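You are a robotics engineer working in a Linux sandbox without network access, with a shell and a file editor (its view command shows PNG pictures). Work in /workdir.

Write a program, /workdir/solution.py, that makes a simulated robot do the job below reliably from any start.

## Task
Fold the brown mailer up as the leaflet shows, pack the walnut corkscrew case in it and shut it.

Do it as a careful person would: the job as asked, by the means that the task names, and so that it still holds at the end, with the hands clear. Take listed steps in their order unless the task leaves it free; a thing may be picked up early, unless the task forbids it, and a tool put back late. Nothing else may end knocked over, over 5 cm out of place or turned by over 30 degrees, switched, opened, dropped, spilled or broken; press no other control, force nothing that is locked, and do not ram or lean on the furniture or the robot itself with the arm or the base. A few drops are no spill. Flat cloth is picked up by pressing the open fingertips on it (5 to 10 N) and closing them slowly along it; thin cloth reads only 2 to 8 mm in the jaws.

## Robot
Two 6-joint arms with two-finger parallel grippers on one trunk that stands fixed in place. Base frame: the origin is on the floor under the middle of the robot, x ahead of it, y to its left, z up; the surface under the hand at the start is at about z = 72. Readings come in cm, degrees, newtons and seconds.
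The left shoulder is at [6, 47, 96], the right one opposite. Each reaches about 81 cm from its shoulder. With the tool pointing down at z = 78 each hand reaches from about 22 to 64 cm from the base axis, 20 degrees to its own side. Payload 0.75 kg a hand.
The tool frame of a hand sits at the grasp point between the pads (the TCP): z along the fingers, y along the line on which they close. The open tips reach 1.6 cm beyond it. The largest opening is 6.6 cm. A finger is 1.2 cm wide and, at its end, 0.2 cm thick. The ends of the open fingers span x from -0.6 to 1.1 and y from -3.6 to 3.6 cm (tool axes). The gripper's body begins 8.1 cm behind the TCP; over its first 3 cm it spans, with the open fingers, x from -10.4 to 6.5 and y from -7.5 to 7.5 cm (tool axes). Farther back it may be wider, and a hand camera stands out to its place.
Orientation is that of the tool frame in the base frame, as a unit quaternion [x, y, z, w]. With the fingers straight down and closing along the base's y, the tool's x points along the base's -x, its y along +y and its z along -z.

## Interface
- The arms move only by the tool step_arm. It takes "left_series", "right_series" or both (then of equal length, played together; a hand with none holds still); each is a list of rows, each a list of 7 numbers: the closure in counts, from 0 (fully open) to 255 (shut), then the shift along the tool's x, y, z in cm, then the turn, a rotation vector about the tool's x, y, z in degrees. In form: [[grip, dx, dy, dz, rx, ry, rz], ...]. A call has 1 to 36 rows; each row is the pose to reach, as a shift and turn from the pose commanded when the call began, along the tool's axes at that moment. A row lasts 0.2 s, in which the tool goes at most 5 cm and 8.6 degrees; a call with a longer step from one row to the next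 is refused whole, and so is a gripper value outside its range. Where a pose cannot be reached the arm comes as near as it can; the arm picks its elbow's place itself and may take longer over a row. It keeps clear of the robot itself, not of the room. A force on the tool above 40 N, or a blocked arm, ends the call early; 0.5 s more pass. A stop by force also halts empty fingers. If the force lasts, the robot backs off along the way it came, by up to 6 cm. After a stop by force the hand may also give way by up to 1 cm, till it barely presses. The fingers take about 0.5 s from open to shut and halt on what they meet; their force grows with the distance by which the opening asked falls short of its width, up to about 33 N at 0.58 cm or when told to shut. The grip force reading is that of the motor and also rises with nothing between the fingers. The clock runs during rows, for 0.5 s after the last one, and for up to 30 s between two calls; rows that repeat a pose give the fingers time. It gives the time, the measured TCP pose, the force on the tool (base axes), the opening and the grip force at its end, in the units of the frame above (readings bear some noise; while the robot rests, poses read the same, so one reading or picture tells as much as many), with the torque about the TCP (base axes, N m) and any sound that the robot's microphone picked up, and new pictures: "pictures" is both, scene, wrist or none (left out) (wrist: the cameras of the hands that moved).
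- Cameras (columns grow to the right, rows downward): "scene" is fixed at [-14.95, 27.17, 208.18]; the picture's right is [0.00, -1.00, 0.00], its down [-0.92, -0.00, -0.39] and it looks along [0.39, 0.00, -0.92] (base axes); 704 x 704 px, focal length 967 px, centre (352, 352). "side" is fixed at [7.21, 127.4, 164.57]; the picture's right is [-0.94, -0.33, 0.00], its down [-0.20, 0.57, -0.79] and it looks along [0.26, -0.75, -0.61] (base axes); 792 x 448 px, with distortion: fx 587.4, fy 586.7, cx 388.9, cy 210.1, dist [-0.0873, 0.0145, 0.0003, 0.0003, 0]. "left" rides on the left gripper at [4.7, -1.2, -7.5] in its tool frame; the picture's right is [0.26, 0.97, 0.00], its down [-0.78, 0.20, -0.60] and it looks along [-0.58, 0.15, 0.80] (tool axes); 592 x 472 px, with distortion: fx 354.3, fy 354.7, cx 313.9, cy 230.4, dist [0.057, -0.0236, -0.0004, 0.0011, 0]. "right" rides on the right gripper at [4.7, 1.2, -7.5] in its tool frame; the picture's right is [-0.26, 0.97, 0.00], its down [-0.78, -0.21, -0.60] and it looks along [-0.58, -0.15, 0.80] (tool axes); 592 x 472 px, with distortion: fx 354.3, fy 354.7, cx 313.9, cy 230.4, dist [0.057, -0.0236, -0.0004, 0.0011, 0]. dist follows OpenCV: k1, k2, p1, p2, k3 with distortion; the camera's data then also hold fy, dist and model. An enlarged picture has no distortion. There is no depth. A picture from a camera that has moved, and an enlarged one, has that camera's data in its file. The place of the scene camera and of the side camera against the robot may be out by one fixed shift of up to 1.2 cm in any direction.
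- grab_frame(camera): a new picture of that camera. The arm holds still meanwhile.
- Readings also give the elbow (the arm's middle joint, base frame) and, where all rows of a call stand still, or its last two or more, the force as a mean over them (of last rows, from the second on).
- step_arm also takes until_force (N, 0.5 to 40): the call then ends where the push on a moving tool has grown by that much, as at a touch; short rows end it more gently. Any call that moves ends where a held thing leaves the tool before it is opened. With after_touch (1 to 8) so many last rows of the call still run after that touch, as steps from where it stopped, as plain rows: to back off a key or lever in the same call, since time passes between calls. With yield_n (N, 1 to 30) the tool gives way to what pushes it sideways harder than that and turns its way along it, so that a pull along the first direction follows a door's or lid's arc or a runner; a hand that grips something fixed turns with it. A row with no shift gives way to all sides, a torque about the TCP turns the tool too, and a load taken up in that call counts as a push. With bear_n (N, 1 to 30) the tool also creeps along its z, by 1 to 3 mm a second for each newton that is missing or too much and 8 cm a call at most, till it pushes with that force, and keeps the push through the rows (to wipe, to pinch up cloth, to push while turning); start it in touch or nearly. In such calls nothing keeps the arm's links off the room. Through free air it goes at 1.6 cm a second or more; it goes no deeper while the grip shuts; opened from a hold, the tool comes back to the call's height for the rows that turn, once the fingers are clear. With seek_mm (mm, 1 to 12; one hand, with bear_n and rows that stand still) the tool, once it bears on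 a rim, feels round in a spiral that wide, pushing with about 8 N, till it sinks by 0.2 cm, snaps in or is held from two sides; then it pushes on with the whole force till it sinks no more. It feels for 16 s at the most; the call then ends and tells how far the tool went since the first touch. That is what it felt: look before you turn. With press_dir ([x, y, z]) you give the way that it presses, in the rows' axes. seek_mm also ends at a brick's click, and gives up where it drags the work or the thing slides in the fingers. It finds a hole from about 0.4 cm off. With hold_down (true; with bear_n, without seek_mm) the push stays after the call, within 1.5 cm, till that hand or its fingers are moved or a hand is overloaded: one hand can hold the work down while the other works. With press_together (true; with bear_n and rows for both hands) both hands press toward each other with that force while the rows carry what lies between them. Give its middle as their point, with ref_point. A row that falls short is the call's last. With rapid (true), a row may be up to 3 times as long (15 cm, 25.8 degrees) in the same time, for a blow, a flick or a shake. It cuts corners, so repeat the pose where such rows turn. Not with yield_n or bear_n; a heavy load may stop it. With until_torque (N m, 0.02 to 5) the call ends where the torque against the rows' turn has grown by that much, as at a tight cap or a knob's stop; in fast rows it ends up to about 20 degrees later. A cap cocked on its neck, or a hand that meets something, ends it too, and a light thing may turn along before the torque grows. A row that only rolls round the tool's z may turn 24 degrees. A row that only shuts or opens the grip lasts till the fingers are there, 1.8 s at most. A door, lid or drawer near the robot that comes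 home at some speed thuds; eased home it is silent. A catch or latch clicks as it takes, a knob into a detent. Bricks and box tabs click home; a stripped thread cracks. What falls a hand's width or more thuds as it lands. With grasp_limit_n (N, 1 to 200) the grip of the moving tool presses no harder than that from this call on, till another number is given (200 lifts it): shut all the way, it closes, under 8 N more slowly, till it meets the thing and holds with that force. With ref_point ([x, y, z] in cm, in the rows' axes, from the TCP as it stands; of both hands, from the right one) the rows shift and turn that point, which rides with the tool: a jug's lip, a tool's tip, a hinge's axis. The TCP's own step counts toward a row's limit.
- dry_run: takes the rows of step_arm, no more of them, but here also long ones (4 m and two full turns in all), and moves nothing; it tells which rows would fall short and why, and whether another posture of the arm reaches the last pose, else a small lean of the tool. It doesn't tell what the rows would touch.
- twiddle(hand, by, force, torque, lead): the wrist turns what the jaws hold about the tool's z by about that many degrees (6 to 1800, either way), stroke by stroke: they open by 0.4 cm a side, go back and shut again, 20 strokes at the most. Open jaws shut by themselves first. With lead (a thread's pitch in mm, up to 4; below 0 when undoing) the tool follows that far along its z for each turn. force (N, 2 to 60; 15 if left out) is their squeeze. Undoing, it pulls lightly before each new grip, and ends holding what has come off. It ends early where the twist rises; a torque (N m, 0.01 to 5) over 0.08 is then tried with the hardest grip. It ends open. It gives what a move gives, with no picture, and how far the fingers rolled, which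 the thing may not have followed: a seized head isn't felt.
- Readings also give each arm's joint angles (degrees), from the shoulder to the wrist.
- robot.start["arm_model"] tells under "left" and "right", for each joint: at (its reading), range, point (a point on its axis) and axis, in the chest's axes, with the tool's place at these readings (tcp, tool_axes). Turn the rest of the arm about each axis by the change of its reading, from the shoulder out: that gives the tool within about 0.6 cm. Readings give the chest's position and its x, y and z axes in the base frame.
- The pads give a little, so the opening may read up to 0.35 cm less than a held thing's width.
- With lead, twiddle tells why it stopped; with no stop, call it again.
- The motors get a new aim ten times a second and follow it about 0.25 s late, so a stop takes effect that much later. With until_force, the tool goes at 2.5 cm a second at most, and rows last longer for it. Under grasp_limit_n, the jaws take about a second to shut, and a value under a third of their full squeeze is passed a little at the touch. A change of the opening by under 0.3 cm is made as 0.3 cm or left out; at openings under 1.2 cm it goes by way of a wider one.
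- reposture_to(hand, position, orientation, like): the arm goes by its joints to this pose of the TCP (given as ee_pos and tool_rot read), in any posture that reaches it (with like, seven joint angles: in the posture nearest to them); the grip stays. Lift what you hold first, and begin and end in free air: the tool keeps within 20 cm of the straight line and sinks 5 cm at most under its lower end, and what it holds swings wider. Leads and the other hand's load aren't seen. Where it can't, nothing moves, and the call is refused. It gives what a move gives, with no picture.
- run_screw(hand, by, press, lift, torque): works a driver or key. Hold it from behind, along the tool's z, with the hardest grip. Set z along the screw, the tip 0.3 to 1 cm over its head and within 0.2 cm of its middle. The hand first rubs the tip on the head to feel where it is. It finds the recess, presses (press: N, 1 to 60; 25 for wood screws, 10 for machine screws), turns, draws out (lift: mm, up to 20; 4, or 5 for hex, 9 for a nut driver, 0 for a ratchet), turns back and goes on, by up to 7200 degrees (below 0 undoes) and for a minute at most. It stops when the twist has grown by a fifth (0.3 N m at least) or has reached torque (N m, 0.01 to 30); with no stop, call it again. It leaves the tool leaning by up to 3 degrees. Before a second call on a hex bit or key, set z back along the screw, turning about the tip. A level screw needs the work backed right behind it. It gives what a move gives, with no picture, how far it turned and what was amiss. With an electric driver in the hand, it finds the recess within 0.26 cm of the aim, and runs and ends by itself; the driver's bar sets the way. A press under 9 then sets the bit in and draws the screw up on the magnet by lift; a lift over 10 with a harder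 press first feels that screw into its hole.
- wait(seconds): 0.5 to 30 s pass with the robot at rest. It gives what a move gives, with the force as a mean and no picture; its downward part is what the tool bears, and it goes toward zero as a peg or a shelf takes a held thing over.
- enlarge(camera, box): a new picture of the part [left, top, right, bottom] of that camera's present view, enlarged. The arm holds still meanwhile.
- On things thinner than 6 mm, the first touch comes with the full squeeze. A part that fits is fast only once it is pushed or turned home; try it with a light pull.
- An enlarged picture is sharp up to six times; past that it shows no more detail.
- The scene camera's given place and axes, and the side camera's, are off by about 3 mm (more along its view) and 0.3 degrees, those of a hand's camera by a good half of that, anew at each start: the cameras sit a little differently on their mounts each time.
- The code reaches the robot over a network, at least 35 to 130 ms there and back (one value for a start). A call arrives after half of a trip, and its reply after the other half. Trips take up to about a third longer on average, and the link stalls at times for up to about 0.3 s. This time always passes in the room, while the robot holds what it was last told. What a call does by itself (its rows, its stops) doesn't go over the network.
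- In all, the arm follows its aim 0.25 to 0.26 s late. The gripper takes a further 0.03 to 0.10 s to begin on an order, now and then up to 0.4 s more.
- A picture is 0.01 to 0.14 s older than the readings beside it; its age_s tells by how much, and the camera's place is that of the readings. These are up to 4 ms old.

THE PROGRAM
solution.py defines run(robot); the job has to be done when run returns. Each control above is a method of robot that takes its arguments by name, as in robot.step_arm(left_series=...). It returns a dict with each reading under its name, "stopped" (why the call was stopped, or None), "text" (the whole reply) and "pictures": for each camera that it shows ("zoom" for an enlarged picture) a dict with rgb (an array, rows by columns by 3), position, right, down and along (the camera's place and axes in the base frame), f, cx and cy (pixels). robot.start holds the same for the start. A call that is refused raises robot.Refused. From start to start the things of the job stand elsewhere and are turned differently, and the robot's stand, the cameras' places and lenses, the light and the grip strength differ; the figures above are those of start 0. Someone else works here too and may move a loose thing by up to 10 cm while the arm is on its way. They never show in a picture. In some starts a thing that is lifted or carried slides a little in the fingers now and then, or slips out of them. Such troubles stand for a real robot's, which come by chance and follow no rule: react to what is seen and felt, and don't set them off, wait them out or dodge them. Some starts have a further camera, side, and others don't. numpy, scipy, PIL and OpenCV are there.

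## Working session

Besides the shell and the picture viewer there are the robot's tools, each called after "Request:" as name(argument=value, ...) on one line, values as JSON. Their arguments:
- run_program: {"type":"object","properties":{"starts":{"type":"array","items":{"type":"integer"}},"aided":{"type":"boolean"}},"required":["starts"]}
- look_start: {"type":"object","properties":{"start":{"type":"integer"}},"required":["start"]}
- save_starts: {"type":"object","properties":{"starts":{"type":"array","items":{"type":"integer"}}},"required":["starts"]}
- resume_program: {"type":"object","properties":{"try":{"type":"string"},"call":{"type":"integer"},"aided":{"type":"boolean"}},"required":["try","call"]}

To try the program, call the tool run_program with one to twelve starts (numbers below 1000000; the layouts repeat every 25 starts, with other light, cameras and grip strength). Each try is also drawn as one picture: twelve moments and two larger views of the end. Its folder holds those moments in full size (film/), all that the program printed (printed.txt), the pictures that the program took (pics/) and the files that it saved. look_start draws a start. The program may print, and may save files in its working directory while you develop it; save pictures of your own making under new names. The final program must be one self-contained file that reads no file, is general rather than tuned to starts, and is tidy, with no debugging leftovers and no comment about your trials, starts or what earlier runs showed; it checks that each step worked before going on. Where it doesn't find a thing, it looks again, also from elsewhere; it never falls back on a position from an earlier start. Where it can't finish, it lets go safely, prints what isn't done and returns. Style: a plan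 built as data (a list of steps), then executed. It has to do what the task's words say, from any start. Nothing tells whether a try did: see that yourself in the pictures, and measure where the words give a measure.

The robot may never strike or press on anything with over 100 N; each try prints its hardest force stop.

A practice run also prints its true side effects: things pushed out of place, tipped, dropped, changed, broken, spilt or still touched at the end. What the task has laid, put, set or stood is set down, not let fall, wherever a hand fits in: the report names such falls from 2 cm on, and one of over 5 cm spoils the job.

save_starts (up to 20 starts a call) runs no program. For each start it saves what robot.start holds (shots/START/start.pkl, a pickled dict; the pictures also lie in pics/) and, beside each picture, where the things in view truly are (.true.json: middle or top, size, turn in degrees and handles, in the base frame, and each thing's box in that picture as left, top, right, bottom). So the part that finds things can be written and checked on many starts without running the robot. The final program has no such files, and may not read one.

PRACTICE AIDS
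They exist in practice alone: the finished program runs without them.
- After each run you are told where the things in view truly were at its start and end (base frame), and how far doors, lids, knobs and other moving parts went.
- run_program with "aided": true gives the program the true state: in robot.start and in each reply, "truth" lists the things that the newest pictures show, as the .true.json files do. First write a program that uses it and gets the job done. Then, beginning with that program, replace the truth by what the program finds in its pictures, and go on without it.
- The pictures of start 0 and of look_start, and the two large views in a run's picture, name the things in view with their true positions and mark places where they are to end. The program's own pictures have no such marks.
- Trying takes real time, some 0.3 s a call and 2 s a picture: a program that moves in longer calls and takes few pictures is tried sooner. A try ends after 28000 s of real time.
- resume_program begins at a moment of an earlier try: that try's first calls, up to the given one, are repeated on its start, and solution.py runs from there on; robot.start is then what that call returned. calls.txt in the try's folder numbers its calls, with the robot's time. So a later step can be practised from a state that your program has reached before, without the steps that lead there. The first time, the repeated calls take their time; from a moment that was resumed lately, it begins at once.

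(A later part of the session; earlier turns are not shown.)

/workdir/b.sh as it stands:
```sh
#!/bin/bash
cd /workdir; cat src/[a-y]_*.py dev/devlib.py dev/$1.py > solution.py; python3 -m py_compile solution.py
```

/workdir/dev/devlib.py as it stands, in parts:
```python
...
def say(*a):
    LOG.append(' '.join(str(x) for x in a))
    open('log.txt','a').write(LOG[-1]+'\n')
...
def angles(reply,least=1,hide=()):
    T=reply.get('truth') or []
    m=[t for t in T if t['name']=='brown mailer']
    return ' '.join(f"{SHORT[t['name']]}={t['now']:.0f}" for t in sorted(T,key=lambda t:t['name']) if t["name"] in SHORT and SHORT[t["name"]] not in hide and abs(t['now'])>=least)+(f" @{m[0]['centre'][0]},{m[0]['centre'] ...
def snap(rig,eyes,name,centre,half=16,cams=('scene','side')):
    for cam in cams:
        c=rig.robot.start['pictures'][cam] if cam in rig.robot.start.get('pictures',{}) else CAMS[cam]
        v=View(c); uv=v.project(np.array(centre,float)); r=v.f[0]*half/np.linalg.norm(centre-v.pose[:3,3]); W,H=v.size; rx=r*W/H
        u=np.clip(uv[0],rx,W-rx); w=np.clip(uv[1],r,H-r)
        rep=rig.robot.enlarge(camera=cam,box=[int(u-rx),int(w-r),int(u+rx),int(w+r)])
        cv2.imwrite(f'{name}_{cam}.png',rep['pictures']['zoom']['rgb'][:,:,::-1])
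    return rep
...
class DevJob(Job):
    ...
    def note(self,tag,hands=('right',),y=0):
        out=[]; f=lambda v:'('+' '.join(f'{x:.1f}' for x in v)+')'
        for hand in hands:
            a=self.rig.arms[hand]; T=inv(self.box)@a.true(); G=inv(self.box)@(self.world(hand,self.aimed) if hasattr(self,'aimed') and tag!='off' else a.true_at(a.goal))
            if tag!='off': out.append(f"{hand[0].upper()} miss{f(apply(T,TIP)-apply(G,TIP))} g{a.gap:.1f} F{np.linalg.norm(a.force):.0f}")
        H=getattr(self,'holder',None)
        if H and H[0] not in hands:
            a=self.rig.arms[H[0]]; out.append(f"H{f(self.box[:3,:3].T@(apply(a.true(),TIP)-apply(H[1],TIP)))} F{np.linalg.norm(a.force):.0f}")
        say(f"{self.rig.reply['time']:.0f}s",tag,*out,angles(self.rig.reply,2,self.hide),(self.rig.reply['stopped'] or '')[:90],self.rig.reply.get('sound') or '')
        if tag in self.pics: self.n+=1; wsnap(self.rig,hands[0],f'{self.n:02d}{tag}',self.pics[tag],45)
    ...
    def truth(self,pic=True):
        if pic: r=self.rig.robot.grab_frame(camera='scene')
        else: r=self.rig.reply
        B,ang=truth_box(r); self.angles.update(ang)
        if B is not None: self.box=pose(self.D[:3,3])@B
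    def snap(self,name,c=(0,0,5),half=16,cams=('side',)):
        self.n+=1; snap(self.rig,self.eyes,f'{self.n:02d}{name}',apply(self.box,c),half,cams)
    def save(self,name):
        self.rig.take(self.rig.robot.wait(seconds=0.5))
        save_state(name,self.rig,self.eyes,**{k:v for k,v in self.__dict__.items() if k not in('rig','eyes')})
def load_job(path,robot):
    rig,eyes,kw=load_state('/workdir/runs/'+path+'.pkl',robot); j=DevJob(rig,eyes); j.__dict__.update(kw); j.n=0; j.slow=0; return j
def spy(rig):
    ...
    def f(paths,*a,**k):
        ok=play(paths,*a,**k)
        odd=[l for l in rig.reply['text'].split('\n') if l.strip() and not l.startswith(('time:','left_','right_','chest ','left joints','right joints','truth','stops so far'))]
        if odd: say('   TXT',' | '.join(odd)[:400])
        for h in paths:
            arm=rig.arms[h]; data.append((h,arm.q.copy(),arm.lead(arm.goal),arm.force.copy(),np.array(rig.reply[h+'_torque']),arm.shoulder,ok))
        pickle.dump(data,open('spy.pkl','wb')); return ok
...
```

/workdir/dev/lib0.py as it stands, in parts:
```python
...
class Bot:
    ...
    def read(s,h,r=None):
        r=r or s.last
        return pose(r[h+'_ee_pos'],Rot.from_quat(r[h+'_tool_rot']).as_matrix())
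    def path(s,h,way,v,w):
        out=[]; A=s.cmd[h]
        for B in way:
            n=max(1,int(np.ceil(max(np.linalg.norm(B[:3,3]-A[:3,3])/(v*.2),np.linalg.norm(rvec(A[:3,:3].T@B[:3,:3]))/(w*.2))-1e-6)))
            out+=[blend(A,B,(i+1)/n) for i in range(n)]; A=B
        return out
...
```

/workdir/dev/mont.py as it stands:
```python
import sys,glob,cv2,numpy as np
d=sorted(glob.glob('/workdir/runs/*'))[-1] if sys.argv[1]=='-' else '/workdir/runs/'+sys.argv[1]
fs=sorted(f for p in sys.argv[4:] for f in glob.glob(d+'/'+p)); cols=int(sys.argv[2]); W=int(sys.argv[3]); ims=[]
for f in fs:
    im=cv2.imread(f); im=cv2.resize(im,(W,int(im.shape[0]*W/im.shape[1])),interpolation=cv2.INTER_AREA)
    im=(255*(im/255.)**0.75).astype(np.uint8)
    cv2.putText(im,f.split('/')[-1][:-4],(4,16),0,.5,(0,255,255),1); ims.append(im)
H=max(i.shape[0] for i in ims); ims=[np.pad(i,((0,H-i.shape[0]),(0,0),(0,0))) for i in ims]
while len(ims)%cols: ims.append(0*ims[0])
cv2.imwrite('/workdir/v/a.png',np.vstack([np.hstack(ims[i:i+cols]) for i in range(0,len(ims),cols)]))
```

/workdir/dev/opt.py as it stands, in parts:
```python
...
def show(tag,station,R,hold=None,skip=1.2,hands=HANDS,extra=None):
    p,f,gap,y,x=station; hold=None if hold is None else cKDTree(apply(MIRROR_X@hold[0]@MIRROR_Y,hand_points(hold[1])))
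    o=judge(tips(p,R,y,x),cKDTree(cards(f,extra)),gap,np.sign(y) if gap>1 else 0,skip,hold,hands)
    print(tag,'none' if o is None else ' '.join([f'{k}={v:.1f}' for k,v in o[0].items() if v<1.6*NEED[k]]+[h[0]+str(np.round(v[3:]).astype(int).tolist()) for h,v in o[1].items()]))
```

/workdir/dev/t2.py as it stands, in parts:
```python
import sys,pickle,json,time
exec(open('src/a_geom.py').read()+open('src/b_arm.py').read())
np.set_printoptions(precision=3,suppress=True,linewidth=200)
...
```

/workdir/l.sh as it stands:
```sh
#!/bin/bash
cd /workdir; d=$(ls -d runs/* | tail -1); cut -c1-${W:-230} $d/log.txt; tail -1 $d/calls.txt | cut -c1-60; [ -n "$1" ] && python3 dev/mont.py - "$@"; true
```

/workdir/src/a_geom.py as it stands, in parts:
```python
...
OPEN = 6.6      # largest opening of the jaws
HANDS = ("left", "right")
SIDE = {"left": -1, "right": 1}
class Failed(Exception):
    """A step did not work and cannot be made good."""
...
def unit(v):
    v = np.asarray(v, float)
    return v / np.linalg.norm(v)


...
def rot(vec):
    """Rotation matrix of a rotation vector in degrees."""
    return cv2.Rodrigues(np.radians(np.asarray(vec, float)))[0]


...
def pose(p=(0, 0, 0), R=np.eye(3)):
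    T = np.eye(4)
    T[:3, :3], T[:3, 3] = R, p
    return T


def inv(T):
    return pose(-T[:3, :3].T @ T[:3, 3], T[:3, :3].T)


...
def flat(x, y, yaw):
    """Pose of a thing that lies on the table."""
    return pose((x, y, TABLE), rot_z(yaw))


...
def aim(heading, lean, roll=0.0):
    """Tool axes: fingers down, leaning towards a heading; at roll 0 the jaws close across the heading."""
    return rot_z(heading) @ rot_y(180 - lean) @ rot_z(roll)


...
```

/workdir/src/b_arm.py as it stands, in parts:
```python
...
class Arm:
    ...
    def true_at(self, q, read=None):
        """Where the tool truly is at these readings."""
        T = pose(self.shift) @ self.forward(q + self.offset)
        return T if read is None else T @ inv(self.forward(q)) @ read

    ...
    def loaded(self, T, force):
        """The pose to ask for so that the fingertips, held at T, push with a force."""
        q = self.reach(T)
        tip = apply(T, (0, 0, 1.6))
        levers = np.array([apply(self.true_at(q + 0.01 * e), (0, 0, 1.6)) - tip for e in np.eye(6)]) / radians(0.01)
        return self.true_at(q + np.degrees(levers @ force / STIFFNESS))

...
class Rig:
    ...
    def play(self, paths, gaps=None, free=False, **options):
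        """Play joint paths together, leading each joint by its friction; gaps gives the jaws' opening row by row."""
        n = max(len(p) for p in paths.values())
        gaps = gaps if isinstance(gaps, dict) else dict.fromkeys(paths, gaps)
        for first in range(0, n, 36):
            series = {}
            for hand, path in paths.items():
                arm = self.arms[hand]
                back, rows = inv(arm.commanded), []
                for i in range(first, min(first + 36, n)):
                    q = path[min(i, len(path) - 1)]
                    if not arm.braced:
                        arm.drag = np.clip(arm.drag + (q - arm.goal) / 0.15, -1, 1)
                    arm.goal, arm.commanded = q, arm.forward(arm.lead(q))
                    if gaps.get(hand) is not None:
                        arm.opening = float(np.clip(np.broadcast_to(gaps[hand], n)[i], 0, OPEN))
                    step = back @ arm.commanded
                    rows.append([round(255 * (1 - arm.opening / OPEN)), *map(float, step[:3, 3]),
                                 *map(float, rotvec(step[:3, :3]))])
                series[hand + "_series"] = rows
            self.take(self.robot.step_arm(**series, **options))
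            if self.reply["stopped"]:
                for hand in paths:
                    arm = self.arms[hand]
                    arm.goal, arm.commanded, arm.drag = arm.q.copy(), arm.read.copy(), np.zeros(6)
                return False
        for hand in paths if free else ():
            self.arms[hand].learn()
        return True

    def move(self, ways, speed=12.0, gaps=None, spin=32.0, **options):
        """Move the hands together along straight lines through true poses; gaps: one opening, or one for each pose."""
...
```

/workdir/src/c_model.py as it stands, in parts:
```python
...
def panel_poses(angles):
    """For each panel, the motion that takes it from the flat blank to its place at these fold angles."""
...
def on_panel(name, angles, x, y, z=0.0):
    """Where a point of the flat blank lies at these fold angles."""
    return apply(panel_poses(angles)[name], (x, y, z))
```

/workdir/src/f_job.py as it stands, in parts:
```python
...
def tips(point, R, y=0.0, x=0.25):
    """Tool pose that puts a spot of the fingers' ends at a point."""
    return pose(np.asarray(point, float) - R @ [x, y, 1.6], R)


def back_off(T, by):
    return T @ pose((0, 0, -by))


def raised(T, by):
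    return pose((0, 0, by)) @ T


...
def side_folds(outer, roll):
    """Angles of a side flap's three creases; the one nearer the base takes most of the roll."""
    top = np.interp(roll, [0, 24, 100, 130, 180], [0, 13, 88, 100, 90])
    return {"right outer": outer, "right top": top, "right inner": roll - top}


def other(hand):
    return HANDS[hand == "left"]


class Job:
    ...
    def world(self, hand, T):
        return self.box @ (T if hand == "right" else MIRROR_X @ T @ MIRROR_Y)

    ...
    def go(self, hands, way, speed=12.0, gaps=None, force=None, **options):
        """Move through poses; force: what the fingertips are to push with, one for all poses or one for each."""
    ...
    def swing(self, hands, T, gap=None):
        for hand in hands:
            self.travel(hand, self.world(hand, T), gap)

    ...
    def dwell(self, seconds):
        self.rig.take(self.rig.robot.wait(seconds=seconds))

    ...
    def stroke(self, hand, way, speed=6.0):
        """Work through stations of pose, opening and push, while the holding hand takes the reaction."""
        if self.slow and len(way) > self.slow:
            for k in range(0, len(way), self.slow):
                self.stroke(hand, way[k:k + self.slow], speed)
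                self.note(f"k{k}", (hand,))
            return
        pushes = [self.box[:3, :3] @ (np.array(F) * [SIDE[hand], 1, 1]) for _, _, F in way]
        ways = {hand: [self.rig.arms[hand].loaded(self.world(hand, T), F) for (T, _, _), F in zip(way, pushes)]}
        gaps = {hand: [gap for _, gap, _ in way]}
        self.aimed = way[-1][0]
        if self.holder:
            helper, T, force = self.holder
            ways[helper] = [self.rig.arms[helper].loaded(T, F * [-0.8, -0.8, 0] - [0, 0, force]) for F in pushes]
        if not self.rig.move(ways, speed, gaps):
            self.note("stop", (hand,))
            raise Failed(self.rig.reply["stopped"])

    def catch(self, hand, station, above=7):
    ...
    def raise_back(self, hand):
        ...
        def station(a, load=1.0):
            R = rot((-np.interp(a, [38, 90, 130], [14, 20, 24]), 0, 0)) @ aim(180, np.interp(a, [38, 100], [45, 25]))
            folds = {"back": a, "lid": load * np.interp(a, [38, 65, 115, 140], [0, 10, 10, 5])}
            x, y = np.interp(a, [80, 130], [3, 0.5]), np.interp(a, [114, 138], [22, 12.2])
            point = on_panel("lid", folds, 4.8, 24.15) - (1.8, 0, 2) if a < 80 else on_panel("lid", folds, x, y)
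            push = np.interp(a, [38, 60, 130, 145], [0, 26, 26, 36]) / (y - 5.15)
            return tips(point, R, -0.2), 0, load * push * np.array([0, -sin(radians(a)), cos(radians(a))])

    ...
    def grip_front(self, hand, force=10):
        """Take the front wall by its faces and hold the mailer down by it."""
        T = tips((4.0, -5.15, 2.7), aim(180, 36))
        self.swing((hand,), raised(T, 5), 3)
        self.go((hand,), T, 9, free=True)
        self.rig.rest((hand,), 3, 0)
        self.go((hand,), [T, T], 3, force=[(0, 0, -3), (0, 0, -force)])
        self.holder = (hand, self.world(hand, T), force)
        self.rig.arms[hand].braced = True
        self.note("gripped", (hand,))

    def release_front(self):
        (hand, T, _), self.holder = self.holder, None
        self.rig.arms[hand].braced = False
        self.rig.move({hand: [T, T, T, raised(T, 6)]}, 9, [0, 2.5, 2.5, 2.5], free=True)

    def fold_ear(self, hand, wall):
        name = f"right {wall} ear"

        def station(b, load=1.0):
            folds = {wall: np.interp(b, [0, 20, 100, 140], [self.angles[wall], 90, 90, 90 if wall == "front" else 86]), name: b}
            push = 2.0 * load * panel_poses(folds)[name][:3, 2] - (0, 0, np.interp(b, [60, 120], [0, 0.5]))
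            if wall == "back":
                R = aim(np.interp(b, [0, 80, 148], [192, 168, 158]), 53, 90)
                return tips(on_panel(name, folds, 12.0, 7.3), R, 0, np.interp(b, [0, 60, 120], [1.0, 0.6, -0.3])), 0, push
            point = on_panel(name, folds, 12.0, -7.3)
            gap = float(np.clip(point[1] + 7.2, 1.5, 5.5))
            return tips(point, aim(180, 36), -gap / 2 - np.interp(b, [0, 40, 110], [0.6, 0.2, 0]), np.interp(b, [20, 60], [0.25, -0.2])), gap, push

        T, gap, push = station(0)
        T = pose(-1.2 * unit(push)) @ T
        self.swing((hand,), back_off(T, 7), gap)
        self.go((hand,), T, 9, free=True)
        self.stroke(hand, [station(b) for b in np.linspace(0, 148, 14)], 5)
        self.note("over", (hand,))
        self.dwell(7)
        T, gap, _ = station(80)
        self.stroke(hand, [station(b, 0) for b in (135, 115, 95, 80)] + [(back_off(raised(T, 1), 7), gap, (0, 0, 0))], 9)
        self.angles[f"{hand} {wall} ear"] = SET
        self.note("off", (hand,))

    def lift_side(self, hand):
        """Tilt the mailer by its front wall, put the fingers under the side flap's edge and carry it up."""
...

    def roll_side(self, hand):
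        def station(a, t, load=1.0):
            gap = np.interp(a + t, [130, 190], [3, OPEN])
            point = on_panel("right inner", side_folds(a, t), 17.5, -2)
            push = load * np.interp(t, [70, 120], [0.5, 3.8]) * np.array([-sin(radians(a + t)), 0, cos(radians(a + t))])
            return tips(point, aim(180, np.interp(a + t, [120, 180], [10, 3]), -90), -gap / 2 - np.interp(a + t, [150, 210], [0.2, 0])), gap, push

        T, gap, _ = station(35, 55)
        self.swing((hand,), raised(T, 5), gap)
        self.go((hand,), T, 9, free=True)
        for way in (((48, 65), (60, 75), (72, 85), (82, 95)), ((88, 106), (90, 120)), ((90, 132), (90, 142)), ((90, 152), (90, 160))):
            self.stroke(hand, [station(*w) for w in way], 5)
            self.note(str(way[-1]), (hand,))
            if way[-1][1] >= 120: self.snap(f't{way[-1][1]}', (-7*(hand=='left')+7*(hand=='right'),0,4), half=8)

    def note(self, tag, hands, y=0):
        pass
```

Request:
resume_program(try="037_start2", call=73, aided=true)

```text
start 2: the program ran to its end; ended at 343 s after 80 calls; force stops 1, the hardest at 40 N; side effects: mailer front is still touched; picture: runs/048_start2/film.png
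truly, at the start (base frame, cm): brown mailer middle [29.2, 1.5, 72.1], turned -78.0 degrees; walnut corkscrew case middle [58.2, -10.7, 73.4], turned 57.0 degrees; brown mailer inside top [29.6, 1.6, 72.3], turned -78.0 degrees; brown mailer right inner wall middle [32.7, -14.8, 72.1], turned to 0.0 degrees (shut 90.0, open 0.0); brown mailer right wall top middle [32.1, -12.2, 72.1], turned to 0.0 degrees (shut 90.0, open 0.0); brown mailer left lid wing middle [42.0, 13.9, 72.1], turned to 0.0 degrees (shut 90.0, open 0.0); brown mailer left back ear middle [34.2, 13.5, 72.1], turned to 0.0 degrees (shut 90.0, open 0.0); brown mailer right outer wall middle [31.6, -9.5, 72.1], turned to -0.0 degrees (shut 90.0, open 0.0); brown mailer right back ear middle [38.7, -7.4, 72.1], turned to 0.0 degrees (shut 90.0, open 0.0); brown mailer lid middle [43.8, 4.6, 72.1], turned to -0.0 degrees (shut 90.0, open 0.0); brown mailer back wall middle [36.6, 3.1, 72.1], turned to -0.0 degrees (shut 90.0, open 0.0); brown mailer tuck flap middle [50.7, 6.1, 72.1], turned to 0.0 degrees (shut 90.0, open 0.0); brown mailer left outer wall middle [26.9, 12.5, 72.1], turned to -0.0 degrees (shut 90.0, open 0.0); brown mailer right front ear middle [24.2, -10.5, 72.1], turned to -0.0 degrees (shut 90.0, open 0.0); brown mailer right lid wing middle [45.9, -4.5, 72.1], turned to 0.0 degrees (shut 90.0, open 0.0); brown mailer left wall top middle [26.3, 15.2, 72.1], turned to -0.0 degrees (shut 90.0, open 0.0)
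truly, at the end (base frame, cm): brown mailer middle [35.0, 3.6, 72.7], turned -87.0 degrees; walnut corkscrew case middle [58.2, -10.7, 73.4], turned 57.0 degrees; brown mailer inside top [35.4, 3.6, 72.8], turned -87.0 degrees; brown mailer left front ear middle [28.6, 14.0, 74.3], turned to -15.8 degrees (shut 90.0, open 0.0); brown mailer front wall middle [29.8, 3.5, 75.0], turned to 88.0 degrees (shut 90.0, open 0.0); brown mailer right inner wall middle [35.8, -12.1, 75.6], turned to -0.9 degrees (shut 90.0, open 0.0); brown mailer left outer wall middle [34.4, 14.8, 72.1], turned to 3.4 degrees (shut 90.0, open 0.0); brown mailer left back ear middle [38.1, 12.8, 74.8], turned to 80.6 degrees (shut 90.0, open 0.0); brown mailer right wall top middle [35.7, -10.2, 73.8], turned to 41.2 degrees (shut 90.0, open 0.0); brown mailer right front ear middle [31.0, -7.0, 75.6], turned to 19.5 degrees (shut 90.0, open 0.0); brown mailer left wall top middle [34.3, 17.6, 72.2], turned to 1.1 degrees (shut 90.0, open 0.0); brown mailer right outer wall middle [35.6, -7.6, 73.4], turned to 0.6 degrees (shut 90.0, open 0.0); brown mailer right lid wing middle [42.1, -4.9, 83.0], turned to 0.1 degrees (shut 90.0, open 0.0); brown mailer back wall middle [40.7, 4.0, 75.0], turned to 76.8 degrees (shut 90.0, open 0.0); brown mailer right back ear middle [38.9, -4.6, 75.9], turned to 88.9 degrees (shut 90.0, open 0.0); brown mailer left inner wall middle [34.2, 20.2, 72.2], turned to 0.8 degrees (shut 90.0, open 0.0)
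truly, parts that move: brown mailer right inner wall turns from 90 (shut) to 0 (open) degrees: 0 at the start, -0.9 to 14 on the way, -0.9 at the end; brown mailer right wall top turns from 90 (shut) to 0 (open) degrees: 0 at the start, -0.6 to 41.2 on the way, 41.2 at the end; brown mailer left lid wing turns from 90 (shut) to 0 (open) degrees: 0 at the start, 0 to 8.4 on the way, 0.1 at the end; brown mailer left back ear turns from 90 (shut) to 0 (open) degrees: 0 at the start, -24.7 to 137.5 on the way, 80.6 at the end; brown mailer right outer wall turns from 90 (shut) to 0 (open) degrees: -0 at the start, -0.3 to 4.3 on the way, 0.6 at the end; brown mailer right back ear turns from 90 (shut) to 0 (open) degrees: 0 at the start, -24.7 to 150.9 on the way, 88.9 at the end; brown mailer lid turns from 90 (shut) to 0 (open) degrees: -0 at the start, -0 to 22.9 on the way, 8.5 at the end; brown mailer back wall turns from 90 (shut) to 0 (open) degrees: -0 at the start, -0 to 146.8 on the way, 76.8 at the end
```

```bash
cd /workdir && ./l.sh 2 640 '*.png' | tail -n +7; ls runs/048*/
```

```text
saved s3b t 180.5
193s held R miss(0.2 -0.1 -0.2) g6.5 F17 B=38 F=88 lfe=-16 rfe=-16 @34.7,3.9 -86 t0  
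201s upright L miss(-0.0 -0.0 0.1) g0.0 F16 H(0.2 -0.1 -0.2) F18 B=113 F=88 lfe=-16 lid=8 rfe=-16 @34.7,3.9 -86 t0  
204s over L miss(0.3 -0.6 1.0) g0.0 F22 H(0.2 -0.0 -0.2) F19 B=141 F=87 lbe=-7 lfe=-16 lid=23 rbe=-7 rfe=-16 @34.7,3.9 -86 t0  
217s off H(0.2 -0.1 -0.2) F18 B=87 F=84 lbe=-10 lid=9 rbe=-10 rfe=-16 @34.6,3.9 -86 t0  
saved s4 t 222.1
234s gripped R miss(-0.1 0.2 -0.1) g0.2 F12 B=85 F=89 lfe=-16 lid=9 rbe=-10 rfe=-16 @34.9,4.0 -86 t0  
242s over L miss(-0.2 0.1 0.0) g0.0 F10 H(-0.0 0.1 -0.1) F11 B=80 F=88 lbe=135 lfe=-16 lid=9 rbe=-10 rfe=-16 @34.9,3.9 -86 t0  
252s off H(-0.0 0.1 -0.1) F12 B=79 F=89 lbe=81 lfe=-16 rbe=-10 rfe=-16 @34.9,3.9 -86 t0  
   TXT left hand out of reach, approached as far as the arm can: row 4 (row 4: the arm would meet the robot's body; short by 1.6 cm and 0.0 degrees)
261s over L miss(-0.4 -1.0 1.1) g4.1 F8 H(-0.0 0.1 -0.1) F14 B=79 F=89 lbe=81 lfe=-16 rbe=-10 rfe=-16 @34.9,3.9 -86 t0  
271s off H(-0.0 0.1 -0.1) F12 B=79 F=89 lfe=-16 rbe=-10 rfe=-16 @34.9,3.9 -86 t0  
282s gripped L miss(-0.4 -0.0 0.8) g0.2 F13 B=79 F=87 lbe=81 lfe=-16 lid=9 rfe=-16 @35.0,3.6 -86 t0  
290s over R miss(0.4 0.4 -0.1) g0.0 F8 H(-0.4 -0.1 0.8) F14 B=77 F=87 lbe=81 lfe=-16 lid=9 rbe=150 rfe=-16 @34.9,3.7 -87 t0  
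300s off H(-0.5 -0.1 0.7) F15 B=77 F=86 lbe=81 lfe=-16 rbe=89 rfe=-16 @34.9,3.7 -87 t0  
   TXT stopped in row 4 (right hand): the force on the tool passed its limit at 40 N (the readings are from after the stop); the commanded pose is now the measured one
310s over R miss(-0.2 -1.0 -0.4) g4.0 F9 H(-0.7 0.2 0.8) F2 B=77 F=88 lbe=81 lfe=-16 rbe=89 rfe=19 @35.1,4.0 -87 t0  
320s off H(-0.8 0.2 0.8) F2 B=77 F=88 lbe=81 lfe=-16 rbe=89 rfe=19 @35.1,4.0 -87 t0  
saved s5 t 320.9
324s tilted L miss(9.3 -0.4 -3.5) g0.2 F14 B=77 F=84 lbe=81 lfe=-16 lo=3 lid=8 rfe=19 @35.1,3.2 -87 t8  
326s under R miss(1.0 0.7 -0.2) g2.0 F12 H(-0.8 0.4 2.4) F8 B=77 F=84 lbe=81 lfe=-16 lo=3 rbe=89 rfe=19 ro=2 @35.4,3.8 -86 t8  
328s down R miss(-0.3 -0.1 0.1) g2.0 F10 H(-0.7 0.1 1.0) F11 B=77 F=86 lbe=81 lfe=-16 rbe=89 rfe=19 ri=14 ro=4 rt=29 @35.1,3.9 -87 t2  
332s up R miss(-0.5 -0.8 0.1) g2.0 F11 H(-0.7 0.1 0.9) F6 B=77 F=88 lbe=81 lfe=-16 lo=3 rbe=89 rfe=20 rt=41 @35.0,3.7 -87 t3  
333s over R miss(-0.1 -0.6 -0.1) g2.0 F9 H(-0.6 0.1 1.0) F6 B=77 F=88 lbe=81 lfe=-16 lo=3 lid=8 rbe=89 rfe=20 rt=41 @35.0,3.6 -87 t4  
341s off H(-0.6 0.1 0.9) F7 B=77 F=88 lbe=81 lfe=-16 lo=3 rbe=89 rfe=20 rt=41 @35.0,3.6 -87 t3  
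saved s6 t 342.5
153 342.5 s wait
01tilted_side.png
02over_side.png
calls.txt
film
film.png
log.txt
pics
printed.txt
s3b.pkl
s4.pkl
s5.pkl
s6.pkl
solution.py
spy.pkl
```

```bash
cd /workdir && sed -i 's/^BOXES=.*/BOXES=[flat(37.5,3.5,-90),flat(36.5,5,-87),flat(38.5,2.5,-92)]/' dev/opt.py && cat > /tmp/o2.py <<'E'
import sys; sys.path.insert(0,'/workdir/dev')
from opt import *
hold=(tips((4,-5.15,2.7),aim(180,36)),0.3)
F={'front':90,'back':84,'lid':8,**{f'{h} {w} ear':90 for h in HANDS for w in ('front','back')}}
def st(a,t,Y):
    f={**F,**side_folds(a,t)}; gap=np.interp(a+t,[130,190],[3,OPEN]) if t<175 else 0.95
    return (on_panel('right inner',f,17.5,Y),f,gap,-gap/2-np.interp(a+t,[150,210],[.2,0]),.25)
for Y in (-2,-1):
 for a,t in ((50,35),(85,80),(90,120),(90,150),(90,180)):
  for tau in (0,10):
    show((Y,a,t,tau),st(a,t,Y),rot((tau,0,0))@aim(180,np.interp(a+t,[120,180],[10,3]),-90),hold)
E
python3 /tmp/o2.py
```

```text
(-2, 50, 35, 0) fing=0.1 l[12, 40, -147] r[9, 45, -138]
(-2, 50, 35, 10) fing=0.1 l[0, 29, -136] r[-3, 35, -127]
(-2, 85, 80, 0) body=1.0 hh=2.2 l[4, 48, -134] r[3, 55, -128]
(-2, 85, 80, 10) hh=2.2 l[-8, 38, -122] r[-8, 46, -118]
(-2, 90, 120, 0) body=1.1 hh=2.7 l[3, 46, -133] r[2, 54, -127]
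(-2, 90, 120, 10) hh=2.6 l[-10, 36, -119] r[-10, 45, -116]
(-2, 90, 150, 0) body=1.1 l[3, 43, -134] r[2, 51, -128]
(-2, 90, 150, 10) l[-11, 33, -120] r[-10, 42, -116]
(-2, 90, 180, 0) body=1.1 fing=0.0 l[3, 44, -133] r[2, 52, -127]
(-2, 90, 180, 10) fing=0.0 l[-11, 34, -119] r[-10, 44, -115]
(-1, 50, 35, 0) fing=0.1 l[12, 41, -148] r[9, 46, -139]
(-1, 50, 35, 10) fing=0.1 l[1, 30, -138] r[-2, 35, -129]
(-1, 85, 80, 0) body=0.2 hh=2.2 l[4, 49, -135] r[3, 56, -129]
(-1, 85, 80, 10) body=1.5 hh=2.2 l[-8, 39, -123] r[-8, 47, -119]
(-1, 90, 120, 0) body=0.1 hh=2.7 l[3, 47, -134] r[2, 55, -128]
(-1, 90, 120, 10) body=1.6 hh=2.7 l[-10, 37, -121] r[-9, 46, -117]
(-1, 90, 150, 0) body=0.2 l[3, 44, -135] r[2, 52, -129]
(-1, 90, 150, 10) body=1.6 l[-10, 34, -121] r[-10, 43, -117]
(-1, 90, 180, 0) body=0.1 fing=0.1 l[3, 45, -134] r[2, 54, -128]
(-1, 90, 180, 10) body=1.7 fing=0.0 l[-10, 35, -120] r[-10, 44, -117]
```

```bash
cd /workdir && python3 - <<'E'
s=open('src/f_job.py').read()
a=s.index('    def roll_side(self, hand):'); b=s.index('    def note(self')
new='''    def roll_side(self, hand):
        """Push the inner wall over the ears and down with one finger while the other backs the outer wall, then clamp."""
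        def station(a, t, load=1.0):
            folds, slope = side_folds(a, t), a + t
            point = on_panel("right inner", folds, np.interp(t, [110, 150], [17.4, 18.0]), -1.5)
            gap = max(np.interp(t, [90, 115], [9.7, 9.05]) - point[0], 2.0 if t < 100 else 0)
            push = load * np.interp(t, [40, 80, 110], [1.5, 3, 4]) * panel_poses(folds)["right inner"][:3, 2]
            R = rot((9, 0, 0)) @ aim(180, np.interp(slope, [110, 180], [12, 2]), -90)
            return tips(point, R, -gap / 2 - np.interp(slope, [150, 210], [0.2, 0])), gap, push * [t < 105, 0, 1]

        T, gap, _ = station(38, 28)
        T = pose((0.8, 0, 0)) @ T
        self.swing((hand,), raised(T, 5), gap)
        self.go((hand,), T, 9, free=True)
        self.stroke(hand, [station(*w) for w in ((50, 38), (62, 48), (74, 58), (84, 70), (89, 82), (90, 94))], 6)
        self.note("t94", (hand,)); self.snap("t94", (SIDE[hand] * 7, 0, 3), 8)
        self.stroke(hand, [station(90, t) for t in (106, 118, 130)], 4)
        self.note("t130", (hand,)); self.snap("t130", (SIDE[hand] * 7, 0, 3), 8)
        self.stroke(hand, [station(90, t) for t in (140, 150, 160)], 4)
        self.note("t160", (hand,))
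        self.stroke(hand, [station(90, t) for t in (170, 180)] + [(station(90, 180)[0], 0, (0, 0, -4))] * 3, 3)
        self.note("clamp", (hand,)); self.snap("clamp", (SIDE[hand] * 7, 0, 3), 8)
        self.dwell(3)
        T = station(90, 180)[0]
        self.stroke(hand, [(T, 2.4, (0, 0, 0))] * 2 + [(raised(T, 7), 2.4, (0, 0, 0))], 9)
        self.angles.update({k.replace("right", hand): v for k, v in side_folds(90, 180).items()})
        self.note("off", (hand,))

    def nudge_back(self, hand):
        """Push the lid forward by its wing, so that the back wall rests as upright as it can."""
        def station(a):
            return tips(on_panel("lid", {"back": a}, 9.5, 15.5), aim(186, 50, 90), 0, 1.0), 0, (0, 0, 0)

        self.swing((hand,), back_off(station(68)[0], 6), 0)
        self.go((hand,), station(68)[0], 9, free=True)
        self.stroke(hand, [station(a) for a in (80, 90, 100)], 6)
        self.note("nudged", (hand,))
        self.stroke(hand, [station(90), station(78), (back_off(station(78)[0], 6), 0, (0, 0, 0))], 8)
        self.note("off", (hand,))

    def slide(self, goal):
        """Slide the mailer to another place by its front wall."""
        hand, T, force = self.holder
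        arm, moved = self.rig.arms[hand], goal @ inv(self.box) @ T
        arm.braced = False
        self.rig.move({hand: [T, moved]}, 6)
        held = self.rig.arms[hand].loaded(moved, np.array([0, 0, -force]))
        self.rig.move({hand: [held, held]}, 3)
        arm.braced, self.box, self.holder = True, goal, (hand, moved, force)

'''
s=s[:a]+new+s[b:]
s=s.replace("90 if wall == \"front\" else 86]","90 if wall == \"front\" else 81]")
s=s.replace("np.interp(b, [0, 80, 148], [192, 168, 158])","np.interp(b, [0, 80, 155], [192, 168, 154])")
s=s.replace("np.linspace(0, 148, 14)","np.linspace(0, 155, 14)")
s=s.replace("(135, 115, 95, 80)] + [(back_off","(140, 120, 100, 80)] + [(back_off")
s=s.replace("T = pose(-1.2 * unit(push)) @ T","T = pose(-1.0 * unit(push)) @ T")
open('src/f_job.py','w').write(s)
E
cat > dev/e23.py <<'E'
ASIDE=pose((24,-1,16),aim(180,25,0))
def run(robot):
    j=load_job('048_start2/s4',robot); rig=j.rig; spy(rig); j.truth()
    for hand in ('left','right'):
        j.swing((hand,),ASIDE); j.truth()
        j.grip_front(other(hand))
        if hand=='left': j.slide(flat(37.5,3.5,-90)); j.note('slid',('right',)); j.truth()
        j.fold_ear(hand,'back')
        j.fold_ear(hand,'front')
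        if hand=='left': j.release_front()
    j.nudge_back('right')
    j.save('s5'); j.hide=('lfe','lbe','lid')
    j.lift_side('right'); j.truth(); j.save('s6')
    j.roll_side('right'); j.snap('end',half=12); j.save('s7')
E
./b.sh e23 && python3 dev/fake.py; grep " wait" runs/048_start2/calls.txt | sed -n 6,10p
```

```text
gripped r[ 54  39 104  70  23 -102] low=4.6 q5=22.7 card=1.7(tuck) fing=0.1(right front ear)
slid    r[ 52 40 101 67 22 -96] low=4.5 q5=21.9 card=0.1(right wing) fing=0.1(right front ear)
over    l[ 39 40 116 140 35 -79] low=2.0 q5=21.5 card=0.4(left front ear) fing=0.4(left back ear) Hcard=0.2(front)
off     l[ 22 27 129 102 45 -67] low=2.1 q5=21.9 card=0.7(left front ear) fing=2.1(left wing) Hcard=0.2(front)
over    l[ 45  34 117  81  28 -130] hh=2.8 low=4.4 q5=21.5 HH=2.7 card=1.5(left wing) fing=0.1(left front ear) Hcard=0.0(front)
off     l[ 32  18 127  65  35 -122] hh=3.6 low=4.5 q5=21.9 HH=3.2 card=1.5(left wing) fing=1.5(left back ear) Hcard=0.0(front)
gripped l[ 46  35 114  75  26 -123] low=4.8 q5=22.1 card=1.6(tuck) fing=0.1(front)
over    r[ 47 44 105 151 24 -71] low=2.0 q5=24.2 card=0.4(right front ear) fing=0.4(right back ear) Hcard=0.2(front)
off     r[ 33 30 122 114 36 -58] low=2.1 card=0.7(right front ear) fing=2.1(right wing) Hcard=0.2(front)
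over    r[ 52  39 105  75  22 -104] hh=2.6 low=4.7 q5=22.3 HH=2.7 card=1.5(right wing) fing=0.1(right front ear) Hcard=0.0(front)
off     r[ 42  22 118  67  28 -103] hh=3.5 low=4.8 q5=22.2 HH=3.2 card=1.5(right wing) fing=1.5(right back ear) Hcard=0.0(front)
nudged  r[ 33 36 96 73 45 -25] low=4.8 card=4.8 fing=0.6(right wing) Hcard=0.1(left wing)
off     r[ 25 34 91 65 54 -19] low=4.8 card=5.0 fing=0.5(right wing) Hcard=0.2(front)
tilted  l[ 43  32 117  88  31 -136] low=5.0 card=2.1(left wing) fing=0.1(front)
under   r[ 33  36 120  96  33 -143] low=3.0
down    r[ 34  34 120  95  33 -140] low=3.1 fing=2.5 Hcard=0.2(front)
up      r[ 47  28 114  91  20 -114] low=4.6 q5=20.1 card=5.1 fing=1.7(right top) Hcard=0.2(front)
over    r[ 49  33 109  94  18 -114] low=4.8 q5=17.8 HH=5.6 card=2.1(right wing) fing=0.9(right top) Hcard=0.2(front)
off     r[ 33  22 121  78  34 -121] low=4.8 q5=19.3 card=3.7 fing=1.3(right top) Hcard=0.2(front)
t94     r[ 58  42  81  -6  51 -117] hh=1.3 low=4.7 HH=0.9 card=0.7(tuck) fing=0.8(right top) Hcard=0.2(front)
t130    r[ 58  45  81  -6  48 -116] hh=1.0 low=4.8 HH=1.0 card=1.1(right wing) fing=0.2(right outer) Hcard=0.2(front)
t160    r[ 58  45  82  -7  46 -116] hh=2.2 low=4.8 HH=2.7 card=1.3(right wing) fing=0.2(right outer) Hcard=0.2(front)
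clamp   r[ 58  45  84  -7  45 -116] hh=3.1 low=4.8 HH=3.8 card=1.4(right wing) fing=0.0(right top) Hcard=0.2(front)
off     r[ 58  37  83  -6  53 -118] hh=2.1 low=4.8 HH=4.1 card=1.4(right wing) fing=0.7(right top) Hcard=0.2(front)
86 171.0 s wait
92 180.5 s wait
101 212.1 s wait
107 222.1 s wait
117 249.2 s wait
```

```bash
cd /workdir && sed -i 's/tips((4.0, -5.15, 2.7), aim(180, 36))/tips((4.0, -5.15, 2.7), aim(180, 42))/; s/R = rot((9, 0, 0)) @ aim(180, np.interp(slope/R = rot((12, 0, 0)) @ aim(180, np.interp(slope/; s/np.interp(a, \[114, 138\], \[22, 12.2\])/np.interp(a, [114, 140], [22, 10.8])/' src/f_job.py && ./b.sh e23 && python3 dev/fake.py | cut -c1-150 | sed -n '1p;7p;19,21p'
```

```text
gripped r[ 52  40 107  90  25 -123] low=3.5 q5=24.5 card=1.5(right front ear) fing=0.0(front)
gripped l[ 44  36 117  91  30 -141] low=3.7 q5=24.0 card=1.7(right front ear) fing=0.1(front)
off     r[ 33  22 121  78  34 -121] low=3.7 q5=19.3 card=3.7 fing=1.3(right top) Hcard=0.1(front)
t94     r[ 59  41  83 -10  48 -113] hh=2.9 low=3.7 HH=2.4 card=1.2(tuck) fing=0.8(right top) Hcard=0.1(front)
t130    r[ 59  44  82 -10  46 -112] hh=2.6 low=3.7 HH=2.5 card=1.5(right wing) fing=0.2(right outer) Hcard=0.1(front)
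```

Request:
resume_program(try="048_start2", call=107, aided=true)

```text
start 2: the program ran to its end; ended at 376 s after 68 calls; force stops 1, the hardest at 40 N; side effects: mailer front is still touched; picture: runs/049_start2/film.png
truly, at the start (base frame, cm): brown mailer middle [29.2, 1.5, 72.1], turned -78.0 degrees; walnut corkscrew case middle [58.2, -10.7, 73.4], turned 57.0 degrees; brown mailer inside top [29.6, 1.6, 72.3], turned -78.0 degrees; brown mailer right inner wall middle [32.7, -14.8, 72.1], turned to 0.0 degrees (shut 90.0, open 0.0); brown mailer right wall top middle [32.1, -12.2, 72.1], turned to 0.0 degrees (shut 90.0, open 0.0); brown mailer left lid wing middle [42.0, 13.9, 72.1], turned to 0.0 degrees (shut 90.0, open 0.0); brown mailer left back ear middle [34.2, 13.5, 72.1], turned to 0.0 degrees (shut 90.0, open 0.0); brown mailer right outer wall middle [31.6, -9.5, 72.1], turned to -0.0 degrees (shut 90.0, open 0.0); brown mailer right back ear middle [38.7, -7.4, 72.1], turned to 0.0 degrees (shut 90.0, open 0.0); brown mailer lid middle [43.8, 4.6, 72.1], turned to -0.0 degrees (shut 90.0, open 0.0); brown mailer back wall middle [36.6, 3.1, 72.1], turned to -0.0 degrees (shut 90.0, open 0.0); brown mailer tuck flap middle [50.7, 6.1, 72.1], turned to 0.0 degrees (shut 90.0, open 0.0); brown mailer left outer wall middle [26.9, 12.5, 72.1], turned to -0.0 degrees (shut 90.0, open 0.0); brown mailer right front ear middle [24.2, -10.5, 72.1], turned to -0.0 degrees (shut 90.0, open 0.0); brown mailer right lid wing middle [45.9, -4.5, 72.1], turned to 0.0 degrees (shut 90.0, open 0.0); brown mailer left wall top middle [26.3, 15.2, 72.1], turned to -0.0 degrees (shut 90.0, open 0.0)
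truly, at the end (base frame, cm): brown mailer middle [37.4, 4.0, 72.4], turned -91.0 degrees; walnut corkscrew case middle [58.2, -10.7, 73.4], turned 57.0 degrees; brown mailer inside top [37.8, 4.0, 72.5], turned -91.0 degrees; brown mailer left front ear middle [34.5, 12.3, 74.5], turned to 96.2 degrees (shut 90.0, open 0.0); brown mailer front wall middle [32.2, 4.1, 74.8], turned to 88.3 degrees (shut 90.0, open 0.0); brown mailer right lid wing middle [42.5, -5.3, 82.5], turned to 1.0 degrees (shut 90.0, open 0.0); brown mailer right front ear middle [32.5, -6.5, 74.9], turned to 13.3 degrees (shut 90.0, open 0.0); brown mailer right back ear middle [40.4, -4.4, 75.0], turned to 92.1 degrees (shut 90.0, open 0.0); brown mailer left outer wall middle [37.6, 15.2, 72.2], turned to 1.5 degrees (shut 90.0, open 0.0); brown mailer left back ear middle [40.7, 12.5, 74.6], turned to 88.3 degrees (shut 90.0, open 0.0); brown mailer right outer wall middle [37.2, -7.3, 72.6], turned to -0.9 degrees (shut 90.0, open 0.0); brown mailer right inner wall middle [37.1, -12.0, 74.6], turned to -0.2 degrees (shut 90.0, open 0.0); brown mailer right wall top middle [37.1, -9.9, 72.9], turned to 39.6 degrees (shut 90.0, open 0.0); brown mailer left wall top middle [37.6, 17.9, 72.2], turned to 1.1 degrees (shut 90.0, open 0.0); brown mailer lid middle [42.7, 4.1, 82.1], turned to 8.7 degrees (shut 90.0, open 0.0); brown mailer back wall middle [42.7, 3.9, 74.8], turned to 84.8 degrees (shut 90.0, open 0.0)
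truly, parts that move: brown mailer right inner wall turns from 90 (shut) to 0 (open) degrees: 0 at the start, -0.2 to 13.4 on the way, -0.2 at the end; brown mailer right wall top turns from 90 (shut) to 0 (open) degrees: 0 at the start, -0.6 to 40 on the way, 39.6 at the end; brown mailer left lid wing turns from 90 (shut) to 0 (open) degrees: 0 at the start, 0 to 8.4 on the way, 0.1 at the end; brown mailer left back ear turns from 90 (shut) to 0 (open) degrees: 0 at the start, -24.7 to 150.1 on the way, 88.3 at the end; brown mailer right outer wall turns from 90 (shut) to 0 (open) degrees: -0 at the start, -0.9 to 4.1 on the way, -0.9 at the end; brown mailer right back ear turns from 90 (shut) to 0 (open) degrees: 0 at the start, -24.7 to 156.2 on the way, 92.1 at the end; brown mailer lid turns from 90 (shut) to 0 (open) degrees: -0 at the start, -0 to 22.9 on the way, 8.7 at the end; brown mailer back wall turns from 90 (shut) to 0 (open) degrees: -0 at the start, -0 to 146.8 on the way, 84.8 at the end
```

```bash
cd /workdir && ./l.sh 3 500 '0*.png'
```

```text
233s gripped R miss(-0.1 0.0 -0.1) g0.2 F10 B=85 F=89 lfe=-16 lid=9 rbe=-10 rfe=-16 @34.8,3.9 -86 t0  
236s slid R miss(-0.1 0.0 -0.1) g0.2 F13 B=85 F=90 lfe=-16 lid=9 rbe=-10 rfe=-16 @37.3,4.0 -90 t0  
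244s over L miss(-0.3 0.2 -0.0) g0.0 F10 H(-0.1 -0.1 -0.1) F14 B=76 F=89 lbe=148 lfe=-16 lid=9 rbe=-10 @37.3,4.0 -90 t0  
255s off H(0.0 -0.1 -0.1) F13 B=76 F=89 lbe=88 lfe=-16 rbe=-10 @37.3,3.9 -90 t0  
264s over L miss(0.1 -0.5 -0.0) g3.7 F10 H(0.0 0.0 -0.1) F17 B=76 F=90 lbe=88 lfe=163 lid=9 rbe=-10 @37.3,3.9 -90 t0  
274s off H(-0.0 0.0 -0.1) F15 B=76 F=90 lbe=88 lfe=96 rbe=-10 @37.3,3.9 -90 t0  
283s gripped L miss(0.0 0.0 0.0) g0.2 F13 B=76 F=89 lbe=88 lfe=96 lid=9 rfe=-16 @37.3,3.9 -90 t0  
292s over R miss(0.4 0.3 -0.0) g0.0 F12 H(0.0 -0.0 0.0) F16 B=74 F=88 lbe=88 lfe=96 lid=9 rbe=154 rfe=-16 @37.3,3.9 -91 t0  
302s off H(-0.0 -0.0 0.0) F17 B=74 F=88 lbe=88 lfe=96 rbe=92 rfe=-16 @37.2,3.9 -91 t0  
   TXT stopped in row 4 (right hand): the force on the tool passed its limit at 40 N (the readings are from after the stop); the commanded pose is now the measured one
311s over R miss(-0.1 -1.1 -0.2) g3.6 F11 H(-0.3 0.5 0.1) F2 B=74 F=88 lbe=88 lfe=96 rbe=92 rfe=18 @37.7,4.2 -90 t0  
321s off H(-0.3 0.4 0.0) F1 B=74 F=89 lbe=88 lfe=96 rbe=92 rfe=18 @37.7,4.2 -91 t0  
328s nudged R miss(0.1 0.2 0.0) g0.0 F16 H(-0.2 0.3 -0.0) F1 B=93 F=89 lbe=88 lfe=96 lid=9 rbe=92 @37.4,4.1 -91 t0  
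330s off H(-0.2 0.3 0.0) F1 B=87 F=89 lbe=88 lfe=96 lid=9 rbe=92 rfe=18 @37.4,4.1 -91 t0  
saved s5 t 331.6
337s tilted L miss(10.2 -13.3 -9.4) g0.2 F13 B=86 F=86 lo=2 rfe=18 @37.7,3.4 -90 t8  
339s under R miss(0.6 0.8 -0.1) g2.0 F12 H(-0.2 0.8 1.9) F11 B=86 F=85 lo=3 rbe=92 rfe=18 @38.1,3.9 -89 t8  
341s down R miss(-0.4 -0.1 0.2) g2.0 F10 H(-0.4 0.4 0.4) F11 B=85 F=87 rbe=92 rfe=18 ri=13 ro=4 rt=27 @37.7,4.2 -90 t2  
345s up R miss(-0.7 -0.7 0.3) g2.0 F9 H(-0.1 0.1 0.3) F8 B=85 F=88 lo=3 rbe=92 rfe=18 rt=40 @37.3,3.9 -91 t3  
346s over R miss(-0.3 -0.4 0.0) g2.0 F10 H(-0.1 0.1 0.2) F8 B=85 F=88 lo=3 rbe=92 rfe=18 rt=40 @37.3,3.9 -91 t3  
354s off H(-0.1 0.2 0.2) F4 B=85 F=88 lo=3 rfe=18 rt=40 @37.4,3.9 -91 t3  
saved s6 t 355.6
363s t94 R miss(0.4 -0.0 -0.3) g4.4 F13 H(-0.1 0.2 0.2) F3 B=85 F=88 lo=3 rbe=92 rfe=18 rt=40 @37.4,3.9 -91 t3  
365s t130 R miss(0.3 -0.1 -0.3) g3.5 F5 H(-0.1 0.2 0.2) F3 B=85 F=89 lo=3 rbe=92 rfe=18 rt=40 @37.4,3.9 -91 t3  
366s t160 R miss(0.1 0.1 -0.0) g2.3 F9 H(-0.1 0.2 0.2) F3 B=85 F=89 lo=3 rbe=92 rfe=14 rt=40 @37.4,3.9 -91 t3  
369s clamp R miss(0.2 -0.0 -0.2) g0.0 F5 H(-0.1 0.2 0.2) F2 B=85 F=88 lo=2 rbe=92 rfe=13 rt=40 @37.4,3.9 -91 t2  
374s off H(-0.1 0.2 0.1) F1 B=85 F=88 rbe=92 rfe=13 rt=40 @37.4,3.9 -91 t1  
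saved s7 t 375.7
175 375.7 s wait
```

```bash
cd /workdir && python3 - <<'E'
s=open('src/f_job.py').read()
s=s.replace('''        T, gap, push = station(0)
        T = pose(-1.0 * unit(push)) @ T''','''        T, gap, push = station(-18)
        T = pose(-0.8 * unit(push)) @ T''')
s=s.replace("np.linspace(0, 155, 14)","np.linspace(-12, 155, 15)")
s=s.replace('''        if not self.rig.move(ways, speed, gaps):
            self.note("stop", (hand,))
            raise Failed(self.rig.reply["stopped"])
''','''        self.rig.move(ways, speed, gaps)
''')
open('src/f_job.py','w').write(s)
s=open('src/b_arm.py').read()
s=s.replace('''            if self.reply["stopped"]:
                for hand in paths:
                    arm = self.arms[hand]
                    arm.goal, arm.commanded, arm.drag = arm.q.copy(), arm.read.copy(), np.zeros(6)
                return False
''','''            if self.reply["stopped"] or "out of reach" in self.reply["text"]:
                for hand in paths:
                    arm = self.arms[hand]
                    arm.goal, arm.commanded, arm.drag = arm.q.copy(), arm.read.copy(), np.zeros(6)
                if "until_force" in options:
                    return False
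                raise Failed(self.reply["stopped"] or "a pose was out of reach")
''')
open('src/b_arm.py','w').write(s)
s=open('dev/devlib.py').read()
s=s.replace('''        ok=play(paths,*a,**k)
''','''        try: ok=play(paths,*a,**k)
        except Failed as e: say('STOP',str(e)[:150],{h:np.round(a.force) for h,a in rig.arms.items()},angles(rig.reply,2)); raise
''')
s=s.replace("G=inv(self.box)@(self.world(hand,self.aimed) if hasattr(self,'aimed') and tag!='off' else a.true_at(a.goal))","G=inv(self.box)@(self.world(hand,self.aimed) if hasattr(self,'aimed') and tag not in('off','tilted') else a.true_at(a.goal))")
open('dev/devlib.py','w').write(s)
E
./b.sh e23 && python3 dev/fake.py | cut -c1-150 | sed -n '3,6p'
```

```text
over    l[ 39 40 116 140 35 -79] low=2.0 q5=22.6 card=0.4(left front ear) fing=1.2(left back ear) Hcard=0.1(front)
off     l[ 22 27 129 102 45 -67] low=2.1 q5=23.0 card=0.7(left front ear) fing=2.1(left wing) Hcard=0.1(front)
over    l[ 45  34 117  81  28 -130] hh=4.3 low=3.4 q5=22.7 HH=4.3 card=1.5(left wing) fing=0.5(left front ear) Hcard=0.0(front)
off     l[ 32  18 127  65  35 -122] hh=5.1 low=3.4 q5=23.0 HH=4.8 card=1.5(left wing) fing=1.5(left back ear) Hcard=0.0(front)
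```

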